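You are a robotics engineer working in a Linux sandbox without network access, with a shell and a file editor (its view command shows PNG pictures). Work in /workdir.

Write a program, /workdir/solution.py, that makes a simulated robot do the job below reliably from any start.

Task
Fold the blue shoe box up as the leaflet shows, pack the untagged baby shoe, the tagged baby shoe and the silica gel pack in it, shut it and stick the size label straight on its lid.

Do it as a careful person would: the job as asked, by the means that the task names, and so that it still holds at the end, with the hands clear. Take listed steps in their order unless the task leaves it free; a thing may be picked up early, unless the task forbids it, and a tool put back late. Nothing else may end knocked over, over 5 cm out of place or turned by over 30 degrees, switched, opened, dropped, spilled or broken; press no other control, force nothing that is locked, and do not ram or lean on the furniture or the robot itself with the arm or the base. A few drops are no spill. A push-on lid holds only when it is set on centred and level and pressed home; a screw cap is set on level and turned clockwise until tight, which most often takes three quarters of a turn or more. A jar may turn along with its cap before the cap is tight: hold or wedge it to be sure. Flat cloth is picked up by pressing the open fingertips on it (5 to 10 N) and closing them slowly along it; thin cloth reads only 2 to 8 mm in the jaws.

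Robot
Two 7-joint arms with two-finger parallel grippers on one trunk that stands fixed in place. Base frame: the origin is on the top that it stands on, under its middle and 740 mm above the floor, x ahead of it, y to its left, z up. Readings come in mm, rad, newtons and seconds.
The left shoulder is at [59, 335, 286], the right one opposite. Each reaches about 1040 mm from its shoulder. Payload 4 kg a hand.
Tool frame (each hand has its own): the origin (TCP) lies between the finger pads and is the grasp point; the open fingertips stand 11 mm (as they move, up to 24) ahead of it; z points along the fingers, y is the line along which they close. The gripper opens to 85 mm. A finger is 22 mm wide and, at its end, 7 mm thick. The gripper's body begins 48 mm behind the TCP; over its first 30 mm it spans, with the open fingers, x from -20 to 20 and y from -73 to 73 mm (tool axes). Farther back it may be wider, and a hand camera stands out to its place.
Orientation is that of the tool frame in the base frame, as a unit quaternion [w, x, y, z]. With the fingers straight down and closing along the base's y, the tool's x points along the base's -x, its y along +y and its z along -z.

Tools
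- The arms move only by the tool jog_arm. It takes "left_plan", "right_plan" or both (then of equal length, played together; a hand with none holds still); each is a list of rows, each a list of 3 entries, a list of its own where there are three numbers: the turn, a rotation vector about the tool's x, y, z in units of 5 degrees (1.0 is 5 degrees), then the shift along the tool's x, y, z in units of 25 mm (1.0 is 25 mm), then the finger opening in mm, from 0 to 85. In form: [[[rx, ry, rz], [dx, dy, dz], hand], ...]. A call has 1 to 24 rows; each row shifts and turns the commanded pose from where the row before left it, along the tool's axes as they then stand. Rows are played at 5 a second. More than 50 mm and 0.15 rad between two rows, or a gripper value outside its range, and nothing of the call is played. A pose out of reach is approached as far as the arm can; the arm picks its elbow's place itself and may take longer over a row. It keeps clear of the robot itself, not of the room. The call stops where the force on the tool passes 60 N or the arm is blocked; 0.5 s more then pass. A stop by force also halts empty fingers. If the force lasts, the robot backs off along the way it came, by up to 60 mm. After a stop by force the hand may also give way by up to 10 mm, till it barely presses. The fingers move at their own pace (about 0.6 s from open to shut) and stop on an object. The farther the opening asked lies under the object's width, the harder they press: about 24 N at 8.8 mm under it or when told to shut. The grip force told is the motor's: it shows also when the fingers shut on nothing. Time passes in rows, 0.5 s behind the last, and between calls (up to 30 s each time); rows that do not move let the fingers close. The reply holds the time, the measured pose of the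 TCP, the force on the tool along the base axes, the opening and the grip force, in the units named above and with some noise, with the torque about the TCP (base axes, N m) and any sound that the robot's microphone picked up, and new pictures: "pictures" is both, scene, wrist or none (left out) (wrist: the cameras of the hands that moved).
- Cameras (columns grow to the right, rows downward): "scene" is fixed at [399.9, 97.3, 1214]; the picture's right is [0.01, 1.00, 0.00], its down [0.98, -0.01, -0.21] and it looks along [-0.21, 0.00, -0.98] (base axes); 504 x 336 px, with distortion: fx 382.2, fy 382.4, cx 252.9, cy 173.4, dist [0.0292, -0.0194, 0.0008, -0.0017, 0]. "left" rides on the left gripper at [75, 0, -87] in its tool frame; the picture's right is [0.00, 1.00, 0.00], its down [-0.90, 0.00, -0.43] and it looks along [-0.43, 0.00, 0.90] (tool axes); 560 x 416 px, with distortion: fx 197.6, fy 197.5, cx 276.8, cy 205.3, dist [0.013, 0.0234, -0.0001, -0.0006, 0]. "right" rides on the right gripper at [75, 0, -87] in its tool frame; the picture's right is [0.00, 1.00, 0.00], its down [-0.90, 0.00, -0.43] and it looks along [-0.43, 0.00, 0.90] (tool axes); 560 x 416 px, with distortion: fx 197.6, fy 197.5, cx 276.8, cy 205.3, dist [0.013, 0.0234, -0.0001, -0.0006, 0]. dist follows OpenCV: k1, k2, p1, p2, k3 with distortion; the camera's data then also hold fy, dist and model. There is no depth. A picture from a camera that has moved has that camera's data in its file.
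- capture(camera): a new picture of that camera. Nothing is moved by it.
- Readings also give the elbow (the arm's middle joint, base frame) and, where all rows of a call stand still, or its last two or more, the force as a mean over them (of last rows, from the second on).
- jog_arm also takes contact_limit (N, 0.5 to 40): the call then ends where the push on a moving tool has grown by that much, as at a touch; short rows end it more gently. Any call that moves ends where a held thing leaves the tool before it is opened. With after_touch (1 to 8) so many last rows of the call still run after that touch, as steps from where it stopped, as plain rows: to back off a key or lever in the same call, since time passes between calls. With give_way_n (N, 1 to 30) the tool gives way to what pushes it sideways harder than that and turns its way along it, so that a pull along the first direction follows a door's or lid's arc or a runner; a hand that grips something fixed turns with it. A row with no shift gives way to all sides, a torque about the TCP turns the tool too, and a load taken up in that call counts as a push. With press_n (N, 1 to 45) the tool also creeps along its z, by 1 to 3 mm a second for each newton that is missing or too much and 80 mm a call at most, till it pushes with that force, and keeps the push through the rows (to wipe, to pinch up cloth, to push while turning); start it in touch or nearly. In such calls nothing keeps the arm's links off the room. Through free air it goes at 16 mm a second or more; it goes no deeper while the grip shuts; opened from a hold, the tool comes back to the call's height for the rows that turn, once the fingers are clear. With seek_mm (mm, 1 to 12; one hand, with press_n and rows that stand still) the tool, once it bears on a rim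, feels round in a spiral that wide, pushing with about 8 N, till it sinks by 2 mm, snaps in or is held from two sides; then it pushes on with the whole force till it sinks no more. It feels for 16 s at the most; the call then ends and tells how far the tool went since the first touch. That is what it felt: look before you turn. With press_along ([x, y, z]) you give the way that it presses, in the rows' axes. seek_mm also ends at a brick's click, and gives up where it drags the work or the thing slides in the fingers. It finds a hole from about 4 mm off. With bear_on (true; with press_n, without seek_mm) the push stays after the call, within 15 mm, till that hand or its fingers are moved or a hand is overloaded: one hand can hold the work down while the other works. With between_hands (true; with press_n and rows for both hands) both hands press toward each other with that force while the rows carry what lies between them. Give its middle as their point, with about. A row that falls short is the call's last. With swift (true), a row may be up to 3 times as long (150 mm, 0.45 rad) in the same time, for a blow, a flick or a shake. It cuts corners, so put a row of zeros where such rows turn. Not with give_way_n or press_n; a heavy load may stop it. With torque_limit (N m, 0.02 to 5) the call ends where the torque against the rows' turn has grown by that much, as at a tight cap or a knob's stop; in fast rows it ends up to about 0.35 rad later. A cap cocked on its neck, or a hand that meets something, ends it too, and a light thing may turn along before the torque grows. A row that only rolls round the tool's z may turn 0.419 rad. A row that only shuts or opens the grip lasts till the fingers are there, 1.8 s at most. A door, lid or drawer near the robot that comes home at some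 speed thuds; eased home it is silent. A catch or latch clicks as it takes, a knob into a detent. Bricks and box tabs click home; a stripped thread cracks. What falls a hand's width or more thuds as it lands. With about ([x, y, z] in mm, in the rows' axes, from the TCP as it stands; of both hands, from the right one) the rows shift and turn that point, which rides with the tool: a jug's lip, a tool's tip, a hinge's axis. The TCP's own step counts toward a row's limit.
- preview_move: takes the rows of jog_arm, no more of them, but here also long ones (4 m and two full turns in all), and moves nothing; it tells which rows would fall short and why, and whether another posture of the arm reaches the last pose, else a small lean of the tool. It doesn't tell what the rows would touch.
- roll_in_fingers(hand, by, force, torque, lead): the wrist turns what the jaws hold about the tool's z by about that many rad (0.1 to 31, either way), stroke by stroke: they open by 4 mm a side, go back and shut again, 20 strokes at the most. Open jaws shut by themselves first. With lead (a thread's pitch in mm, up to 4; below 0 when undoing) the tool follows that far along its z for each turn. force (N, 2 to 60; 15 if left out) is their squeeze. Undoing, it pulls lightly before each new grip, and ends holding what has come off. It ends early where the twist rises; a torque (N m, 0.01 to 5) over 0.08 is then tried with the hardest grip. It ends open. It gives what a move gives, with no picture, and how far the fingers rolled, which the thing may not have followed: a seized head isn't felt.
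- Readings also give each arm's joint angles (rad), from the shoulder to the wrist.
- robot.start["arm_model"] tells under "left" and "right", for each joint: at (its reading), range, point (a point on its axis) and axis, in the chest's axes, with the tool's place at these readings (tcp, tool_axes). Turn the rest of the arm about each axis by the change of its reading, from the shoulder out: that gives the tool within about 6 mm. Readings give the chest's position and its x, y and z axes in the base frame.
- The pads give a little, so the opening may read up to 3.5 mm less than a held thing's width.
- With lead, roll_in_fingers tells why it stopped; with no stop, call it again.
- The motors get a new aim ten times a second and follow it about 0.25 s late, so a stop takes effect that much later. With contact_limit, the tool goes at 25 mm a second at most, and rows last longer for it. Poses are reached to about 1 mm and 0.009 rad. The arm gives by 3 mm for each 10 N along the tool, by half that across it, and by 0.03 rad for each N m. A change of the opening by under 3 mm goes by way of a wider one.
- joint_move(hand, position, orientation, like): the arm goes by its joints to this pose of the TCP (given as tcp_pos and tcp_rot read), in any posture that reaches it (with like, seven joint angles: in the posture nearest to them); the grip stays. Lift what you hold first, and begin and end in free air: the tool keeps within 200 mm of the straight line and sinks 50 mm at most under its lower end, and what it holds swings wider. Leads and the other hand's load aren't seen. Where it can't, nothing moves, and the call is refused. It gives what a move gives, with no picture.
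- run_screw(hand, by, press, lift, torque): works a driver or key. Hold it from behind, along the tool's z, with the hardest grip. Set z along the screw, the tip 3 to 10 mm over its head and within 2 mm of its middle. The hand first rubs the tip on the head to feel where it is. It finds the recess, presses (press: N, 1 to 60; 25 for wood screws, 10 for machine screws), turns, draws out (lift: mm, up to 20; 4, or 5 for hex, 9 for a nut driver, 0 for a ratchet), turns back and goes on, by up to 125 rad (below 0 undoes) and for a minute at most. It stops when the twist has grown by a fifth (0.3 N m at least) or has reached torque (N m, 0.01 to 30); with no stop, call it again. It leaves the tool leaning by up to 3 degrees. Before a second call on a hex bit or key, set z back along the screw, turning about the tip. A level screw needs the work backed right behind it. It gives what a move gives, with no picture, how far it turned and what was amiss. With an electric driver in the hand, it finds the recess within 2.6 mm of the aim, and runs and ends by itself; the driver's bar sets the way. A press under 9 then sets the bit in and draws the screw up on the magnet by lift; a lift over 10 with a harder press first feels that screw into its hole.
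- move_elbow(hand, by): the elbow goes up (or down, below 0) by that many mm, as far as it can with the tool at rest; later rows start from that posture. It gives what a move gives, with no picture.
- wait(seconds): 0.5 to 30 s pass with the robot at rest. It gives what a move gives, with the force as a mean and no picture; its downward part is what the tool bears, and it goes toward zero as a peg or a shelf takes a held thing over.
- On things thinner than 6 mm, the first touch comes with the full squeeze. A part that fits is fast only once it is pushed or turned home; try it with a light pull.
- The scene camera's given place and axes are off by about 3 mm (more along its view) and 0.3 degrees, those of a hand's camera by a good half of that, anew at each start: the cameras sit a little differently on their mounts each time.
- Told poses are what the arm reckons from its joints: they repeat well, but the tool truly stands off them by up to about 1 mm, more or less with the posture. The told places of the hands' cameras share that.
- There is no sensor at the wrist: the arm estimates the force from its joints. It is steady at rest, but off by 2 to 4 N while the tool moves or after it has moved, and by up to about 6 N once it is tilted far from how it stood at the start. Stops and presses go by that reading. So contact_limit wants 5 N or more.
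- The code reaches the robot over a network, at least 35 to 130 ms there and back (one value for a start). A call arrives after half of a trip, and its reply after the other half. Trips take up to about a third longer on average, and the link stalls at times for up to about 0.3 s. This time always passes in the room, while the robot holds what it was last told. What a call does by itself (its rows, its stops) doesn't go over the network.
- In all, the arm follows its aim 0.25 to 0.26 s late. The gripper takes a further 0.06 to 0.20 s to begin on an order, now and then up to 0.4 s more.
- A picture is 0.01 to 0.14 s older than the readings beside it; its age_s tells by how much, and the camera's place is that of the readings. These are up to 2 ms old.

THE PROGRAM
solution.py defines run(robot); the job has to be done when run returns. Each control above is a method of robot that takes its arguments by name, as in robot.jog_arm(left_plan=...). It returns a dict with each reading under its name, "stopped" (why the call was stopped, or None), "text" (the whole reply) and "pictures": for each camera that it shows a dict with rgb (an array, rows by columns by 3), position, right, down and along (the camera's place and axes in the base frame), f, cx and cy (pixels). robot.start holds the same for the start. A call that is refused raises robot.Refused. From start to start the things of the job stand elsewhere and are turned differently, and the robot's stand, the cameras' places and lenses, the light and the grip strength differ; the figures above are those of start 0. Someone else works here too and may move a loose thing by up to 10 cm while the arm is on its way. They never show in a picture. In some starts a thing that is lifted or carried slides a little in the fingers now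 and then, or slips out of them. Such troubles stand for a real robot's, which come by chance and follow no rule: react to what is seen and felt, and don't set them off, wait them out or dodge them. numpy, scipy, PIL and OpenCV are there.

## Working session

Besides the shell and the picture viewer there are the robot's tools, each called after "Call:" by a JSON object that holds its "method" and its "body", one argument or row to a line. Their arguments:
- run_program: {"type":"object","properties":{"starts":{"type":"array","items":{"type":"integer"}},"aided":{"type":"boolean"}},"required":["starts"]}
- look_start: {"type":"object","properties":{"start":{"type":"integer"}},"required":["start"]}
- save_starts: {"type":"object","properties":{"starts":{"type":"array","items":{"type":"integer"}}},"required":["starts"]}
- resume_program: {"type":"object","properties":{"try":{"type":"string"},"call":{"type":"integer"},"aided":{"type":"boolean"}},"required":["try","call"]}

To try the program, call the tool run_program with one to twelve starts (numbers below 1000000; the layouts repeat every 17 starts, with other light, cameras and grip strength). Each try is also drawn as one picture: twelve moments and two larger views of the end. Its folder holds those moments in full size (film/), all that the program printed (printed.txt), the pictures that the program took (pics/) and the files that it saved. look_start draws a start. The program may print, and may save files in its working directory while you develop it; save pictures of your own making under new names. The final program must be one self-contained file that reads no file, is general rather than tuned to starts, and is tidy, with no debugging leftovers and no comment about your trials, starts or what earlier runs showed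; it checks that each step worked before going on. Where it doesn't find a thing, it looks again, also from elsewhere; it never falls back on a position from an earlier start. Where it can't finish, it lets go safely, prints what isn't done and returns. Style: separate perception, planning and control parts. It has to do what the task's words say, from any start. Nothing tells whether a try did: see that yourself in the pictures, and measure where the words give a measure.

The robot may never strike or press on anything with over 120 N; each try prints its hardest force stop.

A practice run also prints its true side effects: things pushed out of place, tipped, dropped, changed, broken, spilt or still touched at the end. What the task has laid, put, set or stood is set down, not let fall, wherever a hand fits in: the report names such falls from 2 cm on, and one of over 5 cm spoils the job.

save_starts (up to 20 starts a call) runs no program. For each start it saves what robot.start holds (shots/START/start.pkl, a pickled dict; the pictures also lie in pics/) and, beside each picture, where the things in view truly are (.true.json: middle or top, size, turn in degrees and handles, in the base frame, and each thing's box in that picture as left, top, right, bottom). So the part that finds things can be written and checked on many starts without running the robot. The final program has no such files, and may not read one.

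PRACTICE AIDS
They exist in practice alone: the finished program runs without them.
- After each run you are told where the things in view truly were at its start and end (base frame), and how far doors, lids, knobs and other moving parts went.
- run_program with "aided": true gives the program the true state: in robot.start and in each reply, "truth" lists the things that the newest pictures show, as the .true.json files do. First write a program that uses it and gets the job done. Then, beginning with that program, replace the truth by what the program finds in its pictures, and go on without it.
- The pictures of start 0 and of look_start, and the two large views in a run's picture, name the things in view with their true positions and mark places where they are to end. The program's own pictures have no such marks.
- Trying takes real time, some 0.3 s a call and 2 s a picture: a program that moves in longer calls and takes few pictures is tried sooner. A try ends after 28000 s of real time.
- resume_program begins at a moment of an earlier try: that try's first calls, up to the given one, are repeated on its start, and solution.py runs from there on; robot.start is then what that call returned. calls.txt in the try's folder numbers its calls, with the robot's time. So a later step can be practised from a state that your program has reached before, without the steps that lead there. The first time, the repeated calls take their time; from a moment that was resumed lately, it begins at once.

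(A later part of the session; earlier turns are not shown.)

```bash
cd /workdir; cat p/d1_arms.py
```

```text
# ======================================================================================
# Control
# ======================================================================================

class Arms:
    """Plays waypoints on the robot and keeps track of what each hand was last told."""

    def __init__(self, robot):
        self.robot = robot
        self.reading = robot.start
        self.clicks = 0
        self.told = {hand: self.measured(hand, min(85., self.width(hand))) for hand in HANDS}

    def measured(self, hand, width=None):
        w, x, y, z = self.reading[hand + '_tcp_rot']
        return Way(vec(*self.reading[hand + '_tcp_pos']), Rotation.from_quat([x, y, z, w]).as_matrix(),
                   self.told[hand].width if width is None else width)

    def width(self, hand):
        return self.reading[hand + '_width']

    def force(self, hand):
        return vec(*self.reading[hand + '_ft_force'])

    def lag(self, hand):
        """How far the hand is pushed off the place it was told."""
        return self.measured(hand).p - self.told[hand].p

    def roll(self, hand):
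        """The last joint's angle, in the sense of arm_posture."""
        return math.degrees(self.reading[hand + '_joint angles'][6]) * (-1 if hand == 'left' else 1)

    def wait(self, seconds):
        self._note(self.robot.wait(seconds=seconds))

    def picture(self, camera):
        return self.robot.capture(camera=camera)['pictures'][camera]

    def move(self, frame, plans, touch=None, carrying=False):
        """Move the hands through waypoints given in a frame. Tells whether a touch ended the move."""
        return self.play({hand: in_rows(self.told[hand], [frame.way(way) for way in ways])
                          for hand, ways in plans.items()}, touch, carrying)

    def play(self, paths, touch=None, carrying=False):
        """Play waypoints that lie one row apart; the shorter path waits at its end."""
        for attempt in range(8):
            length = max(map(len, paths.values()))
            paths = {hand: path + path[-1:] * (length - len(path)) for hand, path in paths.items()}
            for first in range(0, length, 24):
                self._jog({hand: path[first:first + 24] for hand, path in paths.items()}, touch)
                stopped, text = self.reading['stopped'], self.reading['text']
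                if stopped or 'out of reach' in text:
                    break
            else:
                return False
            self._after_stop(paths)
            let_go = re.search(r'stopped in row (\d+).*held thing left', text)
            if let_go and carrying:
                raise Slipped('the thing slipped out of the fingers')
            if let_go:
                told = first + int(let_go.group(1)) - 1
                row = min(told, 1 + min(range(told, max(first, told - 3) - 1, -1), key=lambda row: sum(
                    round(self.told[hand].apart(path[row])) for hand, path in paths.items())))
            elif 'out of reach' in text:
                row = min(first + 24, length) - 1
                for hand, path in paths.items():
                    if norm(self.told[hand].p - path[row].p) > 20:
                        raise OutOfReach(hand)
                if attempt and row == length - 1:
                    return False
            elif touch is None:
                raise Blocked('a hand was blocked')
            else:
                return True
            paths = {hand: straight(self.told[hand], path[row]) + path[row + 1:] for hand, path in paths.items()}
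        raise Trouble('a move was stopped again and again')

    def elbow(self, hand):
        return vec(*self.reading[hand + '_elbow'])

    def heading(self, hand, way):
        """The first joint's angle (rad) with which the arm reaches this waypoint elbow up."""
        x, y, _ = way.p - WRIST_TO_TCP * way.R[:, 2] - SHOULDER[hand]
        return math.atan2(y, x) * (-1 if hand == 'left' else 1)

    def wound_up(self, hand):
        return abs(self.reading[hand + '_joint angles'][0] - self.heading(hand, self.told[hand])) > 1.7

    def unwind(self, hand, goal):
        """Rise, and go to a pose in free air by the joints, so that the arm stands elbow up again."""
        self._jog({hand: straight(self.told[hand], self.told[hand].shifted((0, 0, max(1, goal.p[2] - self.told[hand].p[2]))))})
        x, y, z, w = Rotation.from_matrix(goal.R).as_quat()
        with suppress(self.robot.Refused):
            self._note(self.robot.joint_move(hand=hand, position=goal.p.tolist(), orientation=[w, x, y, z],
                                             like=[self.heading(hand, goal), 0.3, 0, 1.6, 0, 1.3, 0]))
        self.told[hand] = self.measured(hand)

    def can_follow(self, hand, path):
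        """Ask the robot whether the hand would get through these waypoints."""
        rows = self._rows(hand, path[::-math.ceil(len(path) / 24)][::-1])
        try:
            return 'fall short' not in self.robot.preview_move(**{hand + '_plan': rows})['text']
        except self.robot.Refused:
            return False

    def _rows(self, hand, path):
        return [[(Rotation.from_matrix(last.R.T @ way.R).as_rotvec(degrees=True) / 5).tolist(),
                 (last.R.T @ (way.p - last.p) / 25).tolist(), float(way.width)] for last, way in zip([self.told[hand], *path], path)]

    def _note(self, reading):
        self.reading = reading
        self.clicks += reading['text'].count('click')

    def _jog(self, paths, touch=None):
        call = {} if touch is None else {'contact_limit': touch}
        for hand, path in paths.items():
            call[hand + '_plan'], self.told[hand] = self._rows(hand, path), path[-1]
        self._note(self.robot.jog_arm(**call))

    def _after_stop(self, moved):
        """A stop leaves both hands told to stay where they are; a hand that held on is told again."""
        stopped = self.reading['stopped']
        idle = {hand: self.told[hand] for hand in HANDS if hand not in moved}
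        for hand in HANDS if stopped else moved:
            self.told[hand] = self.measured(hand)
        for hand, way in idle.items():
            if norm(way.p - self.told[hand].p) > 2.5:
                self._jog({hand: straight(self.told[hand], way.paced(8))[:24]})
                if self.reading['stopped']:
                    self.told = {each: self.measured(each) for each in HANDS}
```

```bash
cd /workdir; for s in 68 53; do echo "#### $s"; grep -v "^   ? " runs/067_start$s/log.txt | awk '/== 4/{f=1} f' | cut -c1-260 | tail -45; done
```

```text
#### 68
 130 t285 change_hold 42 r e[ 0.9 -0.2 -0.4] F[ 1.  1. -2.] w0.0 r-21
  LOOK#43 change_hold moved[-1.5 -1.4 -0.4] err[-1.1  0.  -0.1] q0.93 n335 0.6s front=88/88 back=84/85 rfe=88/90 rbe=90/90 ro=88/90 rt=90/91 ri=90/90 lbe?=49/- 
  PLAN choose_place (-1, array([370., 200.,  90.])) 0s
 134 t290 slide_box> 15 r [ 400. -600.  330.] r5 j0.3/0.4 el34
 135 t291 slide_box 3 l e[ 0.7  0.5 -0.7] F[-1. -2. -2.] w9.5 r-18
 136 t292 change_hold 2 l e[0.5 0.4 1.9] F[-1.  1.  9.] w9.5 r-18
 138 t297 fold_ears> 16 r [373.   4. 132.] r-22 j-0.1/-0.1 el20
  LOOK#45 fold_ears moved[-1.5 -0.6 -0.4] err[-1.5  0.4 -0.4] q0.87 n297 0.3s front=87/88 back=86/85 rfe=90/90 rbe=90/90 ro=89/90 rt=90/91 ri=90/90 lbe=49/49 
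 141 t304 fold_ears 22 r e[ 0.6  0.8 -2.2] F[-1.  1. -3.] w0.0 r-14
  LOOK#47 fold_ears moved[ 1.  -0.9  0.1] err[-0.5 -0.5 -0.4] q0.91 n260 0.5s front=88/88 back=84/85 rfe=89/90 rbe=90/90 ro=89/90 rt=90/91 ri=90/90 lfe=-1/-46 lbe?=80/- 
 145 t312 fold_ears 33 r e[ 0.8  1.4 -2.3] F[ 0. -0. -1.] w58.1 r-114
  LOOK#49 look_at_front_ear moved[ 0.2  0.  -0.1] err[-0.3  0.5 -0.5] q0.92 n296 0.5s front=85/86 back=85/85 rfe=90/90 rbe=90/90 ro=89/90 rt=90/90 ri=90/90 lfe=56/52 lbe=80/- 
  EAR 53 52.3
 149 t321 fold_ears 28 r e[ 0.7  0.8 -3.4] F[-0. -1. -3.] w54.1 r-118
 151 t324 fold_ears> 12 r [349. -49. 143.] r-30 j0.1/0.2 el19
  LOOK#51 look_at_front_ear moved[-1.3  0.1 -0. ] err[-1.7 -0.4 -0.5] q0.98 n298 0.6s front=91/91 back=86/85 rfe=90/90 rbe=90/90 ro=88/90 rt=90/90 ri=90/90 lfe=79/- lbe?=80/- 
  EAR 85 None
 155 t326 raise_side_wall> 1 r [349. -51. 143.] r-30 j0.1/0.2 el19
 156 t329 lift_edge 10 r e[-4.4  0.8 -0. ] F[-8.  0.  3.] w57.1 r-26
 157 t330 lift_edge 1 r e[-5.4  0.7 -0.1] F[-9.  1.  4.] w57.5 r-26
 158 t332 lift_edge 6 r e[-5.6  1.9 -3. ] F[-10.   1.  -1.] w56.8 r-27
 159 t334 lift_edge 8 r e[ 0.3  0.2 -1.3] F[ 1. -2. -4.] w54.7 r-2
 160 t339 raise_side_wall 17 r e[-0.2  1.  -2.3] F[-3.  0.  0.] w3.1 r-37
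 161 t345 raise_side_wall 21 r e[ 1.8  0.6 -1.8] F[ 1.  1. -2.] w0.0 r-17
  LOOK#53 raise_side_wall moved[ 1.5 -0.9  0.3] err[-1.2 -0.3 -0.2] q0.99 n391 0.6s front=88/90 back=85/85 rfe=89/90 rbe=90/90 ro=89/90 rt=90/90 ri=90/90 lfe=85/- lbe=80/- lo?=36/- lt=31/1 li?=4/32 
 165 t354 latch_side_wall 39 r e[ 0.8  0.  -1.7] F[-0. -0.  2.] w43.2 r-38
 166 t357 latch_side_wall 7 r e[ 2.6  0.4 -0.3] F[ 2. -1.  6.] w19.0 r-41
   ! 167 ['stopped in row 4 (right hand): the held thing left the tool; the commanded pose is now the measured one']
 168 t360 press 9 r e[ 1.5 -1.2 14.6] F[-6.  3. 26.] w16.3 r-40
   ! 169 ['stopped in row 2 (right hand): the held thing left the tool; the commanded pose is now the measured one']
 170 t363 press 2 r e[ 0.1 -0.5  0.2] F[ 1. -1. -1.] w14.3 r-41
   ! 171 ['stopped in row 8 (right hand): the held thing left the tool; the commanded pose is now the measured one']
   ! 172 ['stopped in row 3 (right hand): the held thing left the tool; the commanded pose is now the measured one']
   ! 173 ['stopped in row 2 (right hand): the held thing left the tool; the commanded pose is now the measured one']
   ! 174 ['stopped in row 1 (right hand): the held thing left the tool; the commanded pose is now the measured one']
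   ! 175 ['stopped in row 1 (right hand): the held thing left the tool; the commanded pose is now the measured one']
   ! 176 ['stopped in row 1 (right hand): the held thing left the tool; the commanded pose is now the measured one']
   ! 177 ['stopped in row 1 (right hand): the held thing left the tool; the commanded pose is now the measured one']
   ! 178 ['stopped in row 1 (right hand): the held thing left the tool; the commanded pose is now the measured one']
 178 t373 press 9 r e[0. 0. 0.] F[-2. -0.  5.] w10.5 r-41
 179 t375 press 2 r e[ 0.2 -0.3 -0.8] F[ 0. -2. -2.] w9.9 r-41
  TROUBLE Trouble('a move was stopped again and again') ['second_side', 'fold_side', 'latch_side_wall', 'press', 'move', 'move', '<lambda>', '_', 'play']
  state#55 {'ro': 90, 'lt': 60, 'rfe': 90, 'rbe': 90, 'rt': 90, 'li': 119, 'lfe': 90, 'lbe': 90, 'lo': 90, 'ri': 90}
 183 t381 let_go 13 l e[0.5 0.3 0.1] F[-2. -1. -2.] w62.6 r-4
 184 t388 let_go 13 r e[-0.6  0.  -0.4] F[-0. -2. -2.] w62.9 r-44
#### 53
  LOOK#41 change_hold moved[ 0.4 -0.2  0.2] err[-0.2 -0.4  0.5] q0.93 n344 0.5s front=87/86 back=84/85 rbe?=51/- lfe=88/90 lbe=90/90 lo=90/90 lt=90/91 li=90/89 
  PLAN choose_place (1, []) 0s
 137 t302 change_hold 2 r e[-0.8  0.3  2.1] F[-2.  3.  8.] w9.7 r-6
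 139 t304 fold_ears> 3 l [419.  45. 132.] r18 j-0.1/-0.1 el21
  LOOK#43 fold_ears moved[ 0.   0.3 -0. ] err[-0.2 -0.1  0.5] q0.87 n302 0.5s front=87/86 back=86/85 rbe=49/49 lfe=90/90 lbe=90/90 lo=90/90 lt=90/91 li=90/89 
 142 t310 fold_ears 22 l e[-0.3 -0.8 -2.4] F[2. 1. 0.] w0.0 r11
  LOOK#45 fold_ears moved[-0.9 -0.3  0.1] err[-1.1 -0.4 -0.5] q0.89 n285 0.4s front=88/86 back=84/85 rfe=-2/-46 rbe?=80/- lfe=89/90 lbe=90/90 lo=91/90 lt=90/91 li=90/89 
 146 t319 fold_ears 33 l e[-0.8  0.1 -2.4] F[1. 0. 1.] w58.4 r109
  LOOK#47 look_at_front_ear moved[ 0.2 -0.3 -0.3] err[-0.9 -0.7  0.2] q0.91 n287 0.6s front=85/85 back=84/85 rfe=55/53 rbe=80/- lfe=90/90 lbe=90/90 lo=91/90 lt=90/91 li=90/90 
  EAR 53 53.3
 150 t328 fold_ears 28 l e[-0.4  0.2 -2.7] F[1. 0. 0.] w53.6 r113
 152 t331 fold_ears> 12 l [397.  97. 143.] r23 j0.1/0.1 el12
  LOOK#49 look_at_front_ear moved[0.6 0.8 0.1] err[-0.3  0.1 -0.7] q0.96 n297 0.6s front=90/90 back=85/85 rfe=78/- rbe?=80/- lfe=90/90 lbe=90/90 lo=90/90 lt=90/91 li=90/90 
  EAR 85 None
 156 t333 raise_side_wall> 1 l [395.  98. 143.] r23 j0.1/0.1 el12
 157 t335 lift_edge 10 l e[5.1 0.7 0.2] F[10.  0.  4.] w56.8 r18
 158 t337 lift_edge 6 l e[ 5.5  0.9 -2.2] F[10.  3.  2.] w56.8 r20
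 159 t339 lift_edge 8 l e[-0.4  1.3 -1.3] F[ 3.  1. -0.] w54.7 r-6
 160 t344 raise_side_wall 17 l e[ 0.5  0.1 -1.6] F[4. 0. 2.] w2.8 r30
 161 t350 raise_side_wall 21 l e[-1.  -0.6 -0.8] F[3. 2. 1.] w0.0 r7
  LOOK#51 raise_side_wall moved[-1.7 -1.1 -0.1] err[-1.1  0.1  0.2] q0.99 n426 0.6s front=87/89 back=85/85 rfe=83/- rbe=80/- ro?=37/- rt=30/1 ri?=3/32 lfe=89/90 lbe=90/90 lo=91/90 lt=90/91 li=90/90 
 165 t359 latch_side_wall 38 l e[ 0.1 -0.4 -1. ] F[3. 0. 4.] w43.5 r34
 166 t361 latch_side_wall 7 l e[-1.7 -0.8  1.8] F[ 1. -1. 10.] w19.6 r37
   ! 167 ['stopped in row 3 (left hand): the held thing left the tool; the commanded pose is now the measured one']
 169 t366 press 9 l e[-0.3 -2.1 15.7] F[10.  4. 24.] w15.5 r37
 170 t366 press 2 l e[ 0.7 -0.5 -0.6] F[ 3. -0. -2.] w14.4 r37
 171 t369 press 9 l e[ 0.5 -1.5 17.9] F[13.  8. 34.] w11.2 r36
 172 t370 press 2 l e[ 1.5 -0.1 -0.8] F[ 5.  1. -2.] w9.9 r37
   ! 173 ['stopped in row 9 (left hand): the held thing left the tool; the commanded pose is now the measured one']
 175 t374 press 9 l e[ 0.4 -1.4 18.7] F[13.  7. 38.] w10.8 r36
 176 t375 press 2 l e[ 2.1  0.4 -3.2] F[ 4.  0. -0.] w9.9 r36
   ! 177 ['heard: click, click', 'stopped in row 10 (left hand): the held thing left the tool; the commanded pose is now the measured one']
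   ! 179 ['stopped in row 3 (left hand): the held thing left the tool; the commanded pose is now the measured one']
   ! 181 ['stopped in row 2 (left hand): the held thing left the tool; the commanded pose is now the measured one']
   ! 183 ['stopped in row 1 (left hand): the held thing left the tool; the commanded pose is now the measured one']
   ! 185 ['stopped in row 1 (left hand): the held thing left the tool; the commanded pose is now the measured one']
   ! 187 ['stopped in row 1 (left hand): the held thing left the tool; the commanded pose is now the measured one']
   ! 189 ['stopped in row 1 (left hand): the held thing left the tool; the commanded pose is now the measured one']
   ! 191 ['stopped in row 1 (left hand): the held thing left the tool; the commanded pose is now the measured one']
 192 t392 press 10 l e[ 0.6 -0.4 -0.1] F[5. 2. 5.] w9.2 r37
 193 t393 press 2 l e[ 2.1 -1.  -3.9] F[ 7. -1. -2.] w9.2 r37
  TROUBLE Trouble('a move was stopped again and again') ['second_side', 'fold_side', 'latch_side_wall', 'press', 'move', 'move', '<lambda>', '_', 'play']
  state#53 {'rt': 89, 'rbe': 90, 'ri': 91, 'lo': 90, 'ro': 90, 'li': 91, 'rfe': 90, 'lfe': 90, 'lbe': 90, 'lt': 90}
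 197 t400 let_go 13 l e[-0.3  0.  -1. ] F[0. 1. 1.] w62.0 r39
 198 t406 let_go 13 r e[ 0.5  0.  -0.1] F[-0. -0. -1.] w62.4 r-9
```

```bash
cd /workdir; cat p/e_job.py
```

```text
# ======================================================================================
# The job
# ======================================================================================

def with_retries(step, cell, *arguments, free=HANDS, tries=3):
    """Do a step; when it goes wrong, take the free hands back and begin it again."""
    for left in reversed(range(tries)):
        try:
            return step(cell, *arguments)
        except Trouble:
            if not left:
                raise
            cell.let_go(free)


def expect_fold(angles, crease, least, what):
    if angles[crease] < least:
        raise Trouble(f'{what} did not stay folded')


def push_blank(cell, path):
    """Press on the flat blank with both hands and slide them along the path. The blank follows most of the way."""
    arms, presses = cell.arms, pushers([cell.box] + path, cell.room())
    cell.travel({hand: cell.box.way(press['start'][0]) for hand, press in presses.items()})
    arms.move(cell.box, {hand: press['press'] for hand, press in presses.items()})
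    arms.move(BASE, {hand: [frame.way(press['press'][-1]) for frame in path] + [path[-1].way(way) for way in press['leave']]
                     for hand, press in presses.items()})
    cell.box = cell.box.toward(path[-1], 0.75)
    cell.look_at_box(slack=20)


def turn_blank(cell, pivot):
    for _ in range(12):
        if abs(wrap(cell.box.yaw - FACING)) < 12:
            return
        push_blank(cell, turning_path(cell.box, pivot)[:5])
    raise Trouble('the flat box could not be turned round')


def place_blank(cell):
    """Slide the flat blank to where both arms can fold it. Tells which side is to be folded first."""
    stretch, path, _ = choose_place([first_stretch(side) for side in (1, -1)], cell.box, {}, cell.table, staying(cell.things))
    goal = path[-1] if path else cell.box
    for count in range(12):
        if cell.box.distance(goal) < max(7, 2 * count):
            return stretch.side
        push_blank(cell, slide_path(cell.box, goal, box_cloud([{}]), cell.room())[1][:6])
    raise Trouble('the flat box could not be slid into reach')


def fold_front_wall(cell, side):
    crew = Crew(cell, side, front_wall_script())
    crew.approach(crew.script.edge.above(), crew.script.hold['start'][0])
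    angles = cell.look_at_box({'front': range(0, 91, 10)})
    crew.hold('press')
    if angles['front'] < 15:
        crew.lift_edge()
    cell.look_at_box({'front': range(0, 91, 10)})
    crew.work('fold')
    cell.arms.wait(12)
    crew.work('leave')
    crew.hold('leave')
    expect_fold(cell.look_at_box({'front': range(30, 111, 10)}), 'front', 72, 'the front wall')


def fold_back_wall(cell, side):
    """Raise the back wall by its ear on this side, and keep hold of the ear."""
    crew, ear = Crew(cell, side, back_wall_script()), ('back ear', side)
    crew.approach(crew.script.edge.above(), crew.script.hold['start'][0])
    angles = cell.look_at_box({ear: range(0, 61, 10)})
    crew.hold('press')
    if angles[ear] < 15:
        crew.lift_edge()
    crew.work('pinch')
    crew.expect_card("the back wall's ear")
    crew.work('raise')
    crew.expect_card("the back wall's ear", limits=(1.8, 12))
    crew.work('bear')
    crew.hold('leave')
    cell.folds.update({'back': 88, ear: 55})


def fold_ears(cell, side):
    front, back = ('front ear', side), ('back ear', side)
    crew = Crew(cell, side, ears_script(back_ear_out=cell.folds.get(back, 0) < 40))
    crew.approach(crew.script.work['start'][0])
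    cell.look_at_box()
    crew.work('back')
    cell.folds[back] = 85
    cell.look_at_box({back: range(0, 121, 10)})
    for low in (16, 24, 12):
        crew.move(ears_script(False, low).work['front'])
        cell.folds[front] = 55
        if cell.look_at_front_ear(crew.worker, side) > 42:
            break
    crew.work('squeeze', 'leave')
    cell.folds[front] = 80
    crew.approach(side_wall_script().edge.above())
    cell.look_at_front_ear(crew.worker, side, {back: range(0, 121, 10)})
    for ear in (front, back):
        expect_fold(cell.folds, ear, 55, 'an ear')


def raise_side_wall(cell, side):
    crew, outer, inner = Crew(cell, side, side_wall_script()), ('outer', side), ('inner', side)
    crew.approach(crew.script.edge.above())
    crew.lift_edge()
    crew.work('pinch')
    crew.expect_card('the side panel')
    crew.work('raise', 'let go')
    cell.folds.update({outer: 50, ('top', side): 30, inner: 30})
    angles = cell.look_at_box({outer: range(0, 91, 10), inner: range(0, 91, 10)})
    expect_fold(angles, outer, 25, 'the side panel')
    return angles


def latch_side_wall(cell, side, back_angle):
    """Roll the inner wall in over the ears and press the wall down until its tabs click into the floor.

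    The ears are only low enough for that while the back wall stands nearly upright.
    """
    crew, arms = Crew(cell, side, side_wall_script()), cell.arms
    clicks, ear_held = arms.clicks, cell.folds.get(('outer', -side), 0) < 45

    def press(width, depth):
        """Tells whether the wall was too high for this depth."""
        try:
            crew.move(latch_press(width, depth))
        except Blocked:
            return True
        finally:
            crew.move([wall_grip(36, width, rows=2)])
        return False

    if ear_held and back_angle < 87:
        crew.steepen_back_wall(min(8, 88.5 - back_angle))
    for runs in (('tip in', 'straddle', 'roll'), ('flatten',)):
        crew.work(*runs)
        if norm(arms.force(crew.worker)) > 28:
            raise Trouble('the inner wall jammed')
    press(13.5, 16)
    least = 11
    for count, width in enumerate((9, 9, 8.2, 9.7, 8.6, 10.3, 7.6) * 2):
        if arms.clicks > clicks:
            press(10.5, max(least, 12.5))
            cell.folds.update(side_folded(side))
            return
        if ear_held and count in (2, 5, 9):
            crew.steepen_back_wall(2.5)
        depth = max(least, 13 - count)
        least = depth + 2 if press(width, depth) else max(11, least - 0.5)
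    raise Trouble('the tabs of a side wall did not click home')


def fold_side(cell, side):
    worker = [hand_on(cell.box, side)]
    with_retries(fold_ears, cell, side, free=worker)
    latch_side_wall(cell, side, with_retries(raise_side_wall, cell, side, free=worker)['back'])


def slide_box(cell, side, stretches):
    """Slide the box by the finished wall that the hand on this side holds. Tells the stretch chosen."""
    stretch, path, _ = choose_place(stretches, cell.box, cell.folds, cell.table, staying(cell.things))
    if path:
        hand, held = hand_on(cell.box, side), on_side(side, wall_grip(58, 0, 0))
        cell.travel({other(hand): lookout(other(hand), PARKED)})
        cell.arms.move(BASE, {hand: [frame.way(held) for frame in path]})
        cell.box = path[-1]
    return stretch


def change_hold(cell, side):
    """The hand that folded this side takes the wall, and the other hand lets go of its ear."""
    crew, ear = Crew(cell, -side, back_wall_script()), ('back ear', -side)
    wall_hand = Crew(cell, side, None)
    wall_hand.move([wall_grip(40, 14, rows=2), wall_grip(58, 14, 0, rows=2), wall_grip(58, 0, 0, rows=3)])
    wall_hand.expect_card('the side wall', limits=(7.5, 12))
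    crew.work('leave')
    cell.folds.update({**WALLS_UP, ear: 55})
    cell.look_at_box({ear: range(20, 91, 10)})
    slide_box(cell, side, [second_stretch(-side)])
    wall_hand.move([wall_grip(55, 0, 0, rows=2)])


def finish_folding(cell, side):
    """The hands let go of the box after the one on this side has slid it. Tells which side shuts the lid."""
    cell.folds.update(OPEN_BOX)
    crew = Crew(cell, side, None)
    Crew(cell, -side, None).move([wall_grip(36, 14, rows=2), wall_grip(60, 14, rows=2), wall_grip(60, 30, rows=2), wall_grip(140, 30)])
    crew.move([wall_grip(58, 0, 0, rows=2)])
    cell.look_at_box()
    stretch = slide_box(cell, side, [last_stretch(each) for each in (1, -1)])
    crew.move([wall_grip(58, 30, 0, rows=3), wall_grip(140, 30, 0)])
    cell.view_box()
    cell.look_at_box({'lid': range(-35, 16, 5)})
    return stretch.side


def come_to(cell, name, plan_for):
    """Bring a hand over a thing, as planned for the place where it is then seen to be. Returns the plan."""
    for _ in range(4):
        before = cell.things[name]
        plan = plan_for(before)
        cell.travel_alone(plan.hand, before.way(plan.above()._replace(width=85)))
        if not cell.recognise(name, cell.eyes.view(plan.hand), before):
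            cell.search(name)
        if before.distance(cell.things[name]) < 20:
            cell.travel_alone(plan.hand, cell.things[name].way(plan.above()))
            return plan
    raise Trouble(f'the {name} did not keep still')


def pick_up(cell, name, grasp_for):
    arms = cell.arms
    grasp = come_to(cell, name, grasp_for)
    hand, frame = grasp.hand, cell.things[name]
    arms.move(frame, {hand: [grasp.near()]})
    cell.expect_unmoved(name, hand)
    if arms.move(frame, {hand: [grasp.open.paced(10)]}, touch=12):
        raise Trouble(f'the fingers met something on their way to the {name}')
    arms.move(frame, {hand: [grasp.shut._replace(rows=4), grasp.shut.shifted((0, 0, 30), step=15)]}, carrying=True)
    expect_held(arms, name, grasp)
    cell.loads[hand] = load_spheres(name, grasp.shut)
    return grasp


def carry_over_slot(cell, name, grasp, frame, gates=()):
    arms, hand = cell.arms, grasp.hand
    solids = cell.around(name) + TABLE_TOP, cell.arm(other(hand))
    arms.play({hand: carry(hand, arms.told[hand], arms.roll(hand), frame.way(grasp.over_slot(105)), gates, *solids,
                           cell.loads[hand])}, carrying=True)
    expect_held(arms, name, grasp)


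def set_down(cell, grasp, frame, floor):
    arms, hand = cell.arms, grasp.hand
    if arms.wound_up(hand) and not arms.can_follow(hand, straight(arms.told[hand], frame.way(grasp.over_slot(floor)))):
        arms.unwind(hand, frame.way(grasp.over_slot(340)))
    arms.move(frame, {hand: [grasp.over_slot(105), grasp.over_slot(88, step=15)]}, carrying=True)
    arms.move(frame, {hand: [grasp.over_slot(floor + 1, step=12)]}, touch=10, carrying=True)
    arms.move(frame, {hand: grasp.leave(arms.measured(hand).p[2] - grasp.shut.p[2])})
    del cell.loads[hand]


def set_aside(cell, name, busy):
    grasp = pick_up(cell, name, lambda frame: choose_spot(name, frame, busy, cell.around(name)))
    carry_over_slot(cell, name, grasp, BASE)
    set_down(cell, grasp, BASE, 0)
    cell.things[name] = grasp.slot


def nudge_feeder(cell, azimuth):
    arms = cell.arms
    nudge = come_to(cell, LABEL, lambda frame: choose_nudge(frame, azimuth, cell.around(LABEL))[1])
    frame = cell.things[LABEL]
    cell.expect_unmoved(LABEL, nudge.hand)
    if arms.move(frame, {nudge.hand: [nudge.lower()]}, touch=10):
        raise Trouble('the fingers met something on their way to the feeder')
    arms.move(frame, {nudge.hand: nudge.push()})
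    cell.things[LABEL] = frame.frame(nudge.shift())
    cell.recognise(LABEL, cell.eyes.view(nudge.hand), cell.things[LABEL])


def make_room(cell):
    """Move what would hinder the folding, and turn the blank round if its lid points away from the robot."""
    pivot, options, busy = choose_clearing(cell.box, cell.things, cell.table)
    for name, option in options.items():
        if option.action:
            with_retries(nudge_feeder, cell, option.action.azimuth)
        elif not option.frame:
            with_retries(set_aside, cell, name, busy, tries=5)
    if pivot is not None:
        with_retries(turn_blank, cell, pivot)


def pack(cell, name, toes, row):
    grasp = pick_up(cell, name, lambda frame: choose_grasp(name, frame, toes, row, cell.box, cell.around(name)))
    try:
        carry_over_slot(cell, name, grasp, cell.box, gates=[cell.box.place((250 * side, -15, 0)) for side in (1, -1)])
        cell.look_at_box(cameras=[grasp.hand, 'scene'], slack=1)
        set_down(cell, grasp, cell.box, CARD)
    except Slipped:
        if norm((cell.arms.told[grasp.hand].p - cell.box.origin)[:2]) > 110:
            raise
        cell.let_go([grasp.hand])
    cell.expect_packed(name, grasp)
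    del cell.things[name]
    cell.packed[name] = grasp.slot


def expect_held(arms, name, grasp):
    width = arms.width(grasp.hand)
    if not (grasp.shut.width + 2 < width < grasp.shut.width + 10 if name == GEL else 4 < width < 14):
        raise Slipped(f'the {name} is not in the fingers')


def lid_slant(cell):
    """How the open lid leans, which is as usual unless its crease is seen to be bent."""
    return LID_OPEN + cell.folds['lid'] * (abs(cell.folds['lid']) > 5)


def fold_flap(cell, side):
    crew = Crew(cell, side, flap_script(lid_slant(cell)))
    crew.approach(crew.script.work['start'][0], crew.script.hold['start'][0])
    cell.look_at_box()
    crew.hold('pinch')
    crew.work('pinch')
    crew.expect_card("the lid's flap")
    crew.work('fold', 'leave')
    crew.hold('leave')
    cell.folds['flap'] = 55


def set_backstop(cell, hand, side):
    """Set the hand's fingers behind the box, against which the lid is then pushed. Returns the way back from there."""
    arms, choices = cell.arms, backstops(cell.box, cell.folds, side, cell.room())
    for detour, ways in choices[:4]:
        path = in_rows(arms.told[hand], detour + ways[1:])
        if arms.can_follow(hand, path):
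            arms.play({hand: path})
            return ways[::-1]
    cell.begin_afresh(hand)
    for _, ways in choices:
        onward = in_rows(ways[0], ways[1:])
        path = cell.open_route(hand, ways[0], onward)
        if path:
            arms.play({hand: path + onward})
            return ways[::-1]
    return [arms.told[hand]]


def shut_lid(cell, side):
    """Both hands fold the wings and lower the lid; the hand on this side then tucks in the flap."""
    arms, script = cell.arms, wing_script(lid_slant(cell))
    wings = [Crew(cell, each, script) for each in (side, -side)]

    def both(*names):
        arms.move(cell.box, {crew.worker: [on_side(crew.side, way) for name in names for way in script.work[name]] for crew in wings})

    cell.travel({crew.worker: cell.box.way(on_side(crew.side, script.work['start'][0])) for crew in wings})
    cell.look_at_box({'flap': range(0, 91, 10)})
    both('pinch')
    for crew in wings:
        crew.expect_card('a wing of the lid')
    both('fold', 'lower')
    wings[0].work('leave')
    lid = Crew(cell, side, lid_script())
    lid.work('start', 'take')
    wings[1].work('leave')
    cell.packed.clear()
    cell.folds.update({'lid': 46, 'flap': 57, ('wing', 1): 89, ('wing', -1): 89})
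    way_back = set_backstop(cell, lid.holder, side)
    for _ in range(3):
        lid.work('fold', 'lower', 'tuck')
        cell.folds.update({**SHUT_BOX, 'lid': 70, 'flap': 78})
        if cell.look_at_box({'flap': (35, 45, 55, 65, 100), 'lid': range(62, 83, 4)})['flap'] > 82:
            break
        lid.work('again')
    else:
        raise Trouble("the lid's flap did not go in behind the front wall")
    lid.work('push', 'leave')
    arms.move(BASE, {lid.holder: way_back})
    cell.view_box()
    cell.folds.update(SHUT_BOX)
    cell.look_at_box()
    lid.approach(lid.script.work['press'][-1])
    lid.work('press')
    cell.view_box()
    expect_fold(cell.look_at_box({'lid': range(40, 96, 5)}), 'lid', 87, 'the lid')


def peel_label(cell):
    """Take the label by its free edge and pull it off the feeder, gently enough to leave the feeder standing."""
    arms = cell.arms
    hold = come_to(cell, LABEL, lambda frame: choose_label_hold(frame, cell.box, cell.around(LABEL))[0])
    hand, frame = hold.hand, cell.things[LABEL]
    arms.move(frame, {hand: hold.take()[:1]})
    cell.expect_unmoved(LABEL, hand)
    arms.wait(0.5)
    at_rest, z, hardest = arms.force(hand)[2], 92, 0
    arms.move(frame, {hand: [*hold.take()[1:], hold.peeled(z)]})
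    for count in range(200):
        arms.wait(1 if count < 20 or z > 92 else 4)
        pull = at_rest - arms.force(hand)[2]
        hardest = max(hardest, pull)
        if pull < 6.5:
            z += min(6, (8 - pull) / 2)
            arms.move(frame, {hand: [hold.peeled(z)]}, carrying=True)
        if z > 150 or z > 125 and hardest < 3.5:
            break
    if hardest < 3.5 or z <= 150:
        raise Trouble('the label did not come off the feeder')
    arms.move(frame, {hand: [hold.lower_finger(-20, 185)]}, carrying=True)
    cell.loads[hand] = hold.load()
    return hold


def come_to_dab(cell, hand, frame, choices, width, down_too):
    """Bring the hand over the label for the first way of dabbing that is open to it."""
    for dabbing in choices[:16]:
        pin = in_rows(dabbing.above(), dabbing.pin()) if down_too else []
        path = cell.open_route(hand, frame.way(dabbing.above()._replace(width=width)), [frame.way(way) for way in pin])
        if path:
            cell.arms.play({hand: path})
            return dabbing
    raise OutOfReach(hand)


def hold_label_over_lid(cell, hold, place, presser_first=False):
    """Returns the ways of dabbing, and how the label is seen to sit in the fingers."""
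    hand, presser = hold.hand, other(hold.hand)
    for _ in range(3):
        frame = cell.box.frame(place)
        choices = dabbings(hold, frame, cell.around())
        if presser_first:
            dabbing = come_to_dab(cell, presser, frame, choices, 85, False)
            cell.travel({hand: frame.way(hold.over_lid())})
        else:
            cell.travel_alone(hand, frame.way(hold.over_lid()))
            dabbing = come_to_dab(cell, presser, frame, choices, 85, False)
        cell.look_at_box(cameras=[presser, 'scene'])
        if frame.distance(cell.box.frame(place)) < 15:
            break
    return [dabbing, *choices], cell.look_at_label(hand, frame, hold)


def stick_label(cell, taken):
    arms, hand, presser = cell.arms, taken.hand, other(taken.hand)
    _, hold, place = choose_label_hold(cell.things[LABEL], cell.box, cell.around(LABEL), taken)
    try:
        choices, slip = hold_label_over_lid(cell, hold, place)
    except OutOfReach:
        for each in (presser, hand):
            cell.begin_afresh(each)
        choices, slip = hold_label_over_lid(cell, hold, place, presser_first=True)
    frame = cell.box.frame(place)
    held = frame.frame(slip.inverse())
    arms.move(held, {hand: [hold.over_lid()._replace(rows=2), *hold.lay()]})
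    del cell.loads[hand]
    dabbing = come_to_dab(cell, presser, frame, choices, 0, True)
    arms.move(frame, {presser: [dabbing.above()._replace(rows=3), *dabbing.pin()]})
    arms.move(held, {hand: hold.leave()})
    cell.travel({hand: lookout(hand, PARKED)})
    arms.move(frame, {presser: dabbing.dabs()})
    cell.view_box()
    cell.look_at_box()
    found = fit(cell.eyes.views(HANDS), lid_label_model(LID_TOP), cell.box.frame(place), slack=10)
    if found.quality < 0.5 or abs(wrap(found.frame.yaw - frame.yaw)) > 8:
        raise Trouble('the label is not seen to lie straight on the lid')


class Job:
    """The steps in their order."""

    def __init__(self, robot):
        self.robot, self.cell = robot, Cell(robot)
        self.side = self.lid_side = self.toes = self.rows = None

    def steps(self):
        return [('find the things', self.find), ('put the blank in reach', self.place),
                ('fold up the front and back walls', self.long_walls), ('fold the first side wall', self.first_side),
                ('fold the second side wall', self.second_side), ('set the box ready for packing', self.make_ready),
                *((f'pack the {name}', lambda name=name: self.pack(name)) for name in (UNTAGGED, TAGGED, GEL)),
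                ('shut the box', self.shut), ('stick the label on', self.label)]

    def find(self):
        self.cell.survey(self.robot.start['pictures'])

    def place(self):
        make_room(self.cell)
        self.side = with_retries(place_blank, self.cell)

    def long_walls(self):
        with_retries(fold_front_wall, self.cell, self.side)
        with_retries(fold_back_wall, self.cell, -self.side)

    def first_side(self):
        fold_side(self.cell, self.side)

    def second_side(self):
        change_hold(self.cell, self.side)
        fold_side(self.cell, -self.side)

    def make_ready(self):
        self.lid_side = finish_folding(self.cell, self.side)
        self.toes, self.rows = choose_packing(self.cell.things, self.cell.box, self.cell.around)

    def pack(self, name):
        with_retries(pack, self.cell, name, self.toes, self.rows[name], tries=5)

    def shut(self):
        with_retries(fold_flap, self.cell, -self.lid_side)
        shut_lid(self.cell, self.lid_side)

    def label(self):
        stick_label(self.cell, with_retries(peel_label, self.cell))
        self.cell.travel({hand: lookout(hand, PARKED) for hand in HANDS})


def run(robot):
    job = Job(robot)
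    steps = job.steps()
    for number, (_, step) in enumerate(steps):
        try:
            step()
        except (Trouble, robot.Refused) as trouble:
            job.cell.let_go()
            print(f'Stopped: {trouble}. Not done: {"; ".join(name for name, _ in steps[number:])}.')
            return
    print('The box is folded, packed, shut and labelled.')
```

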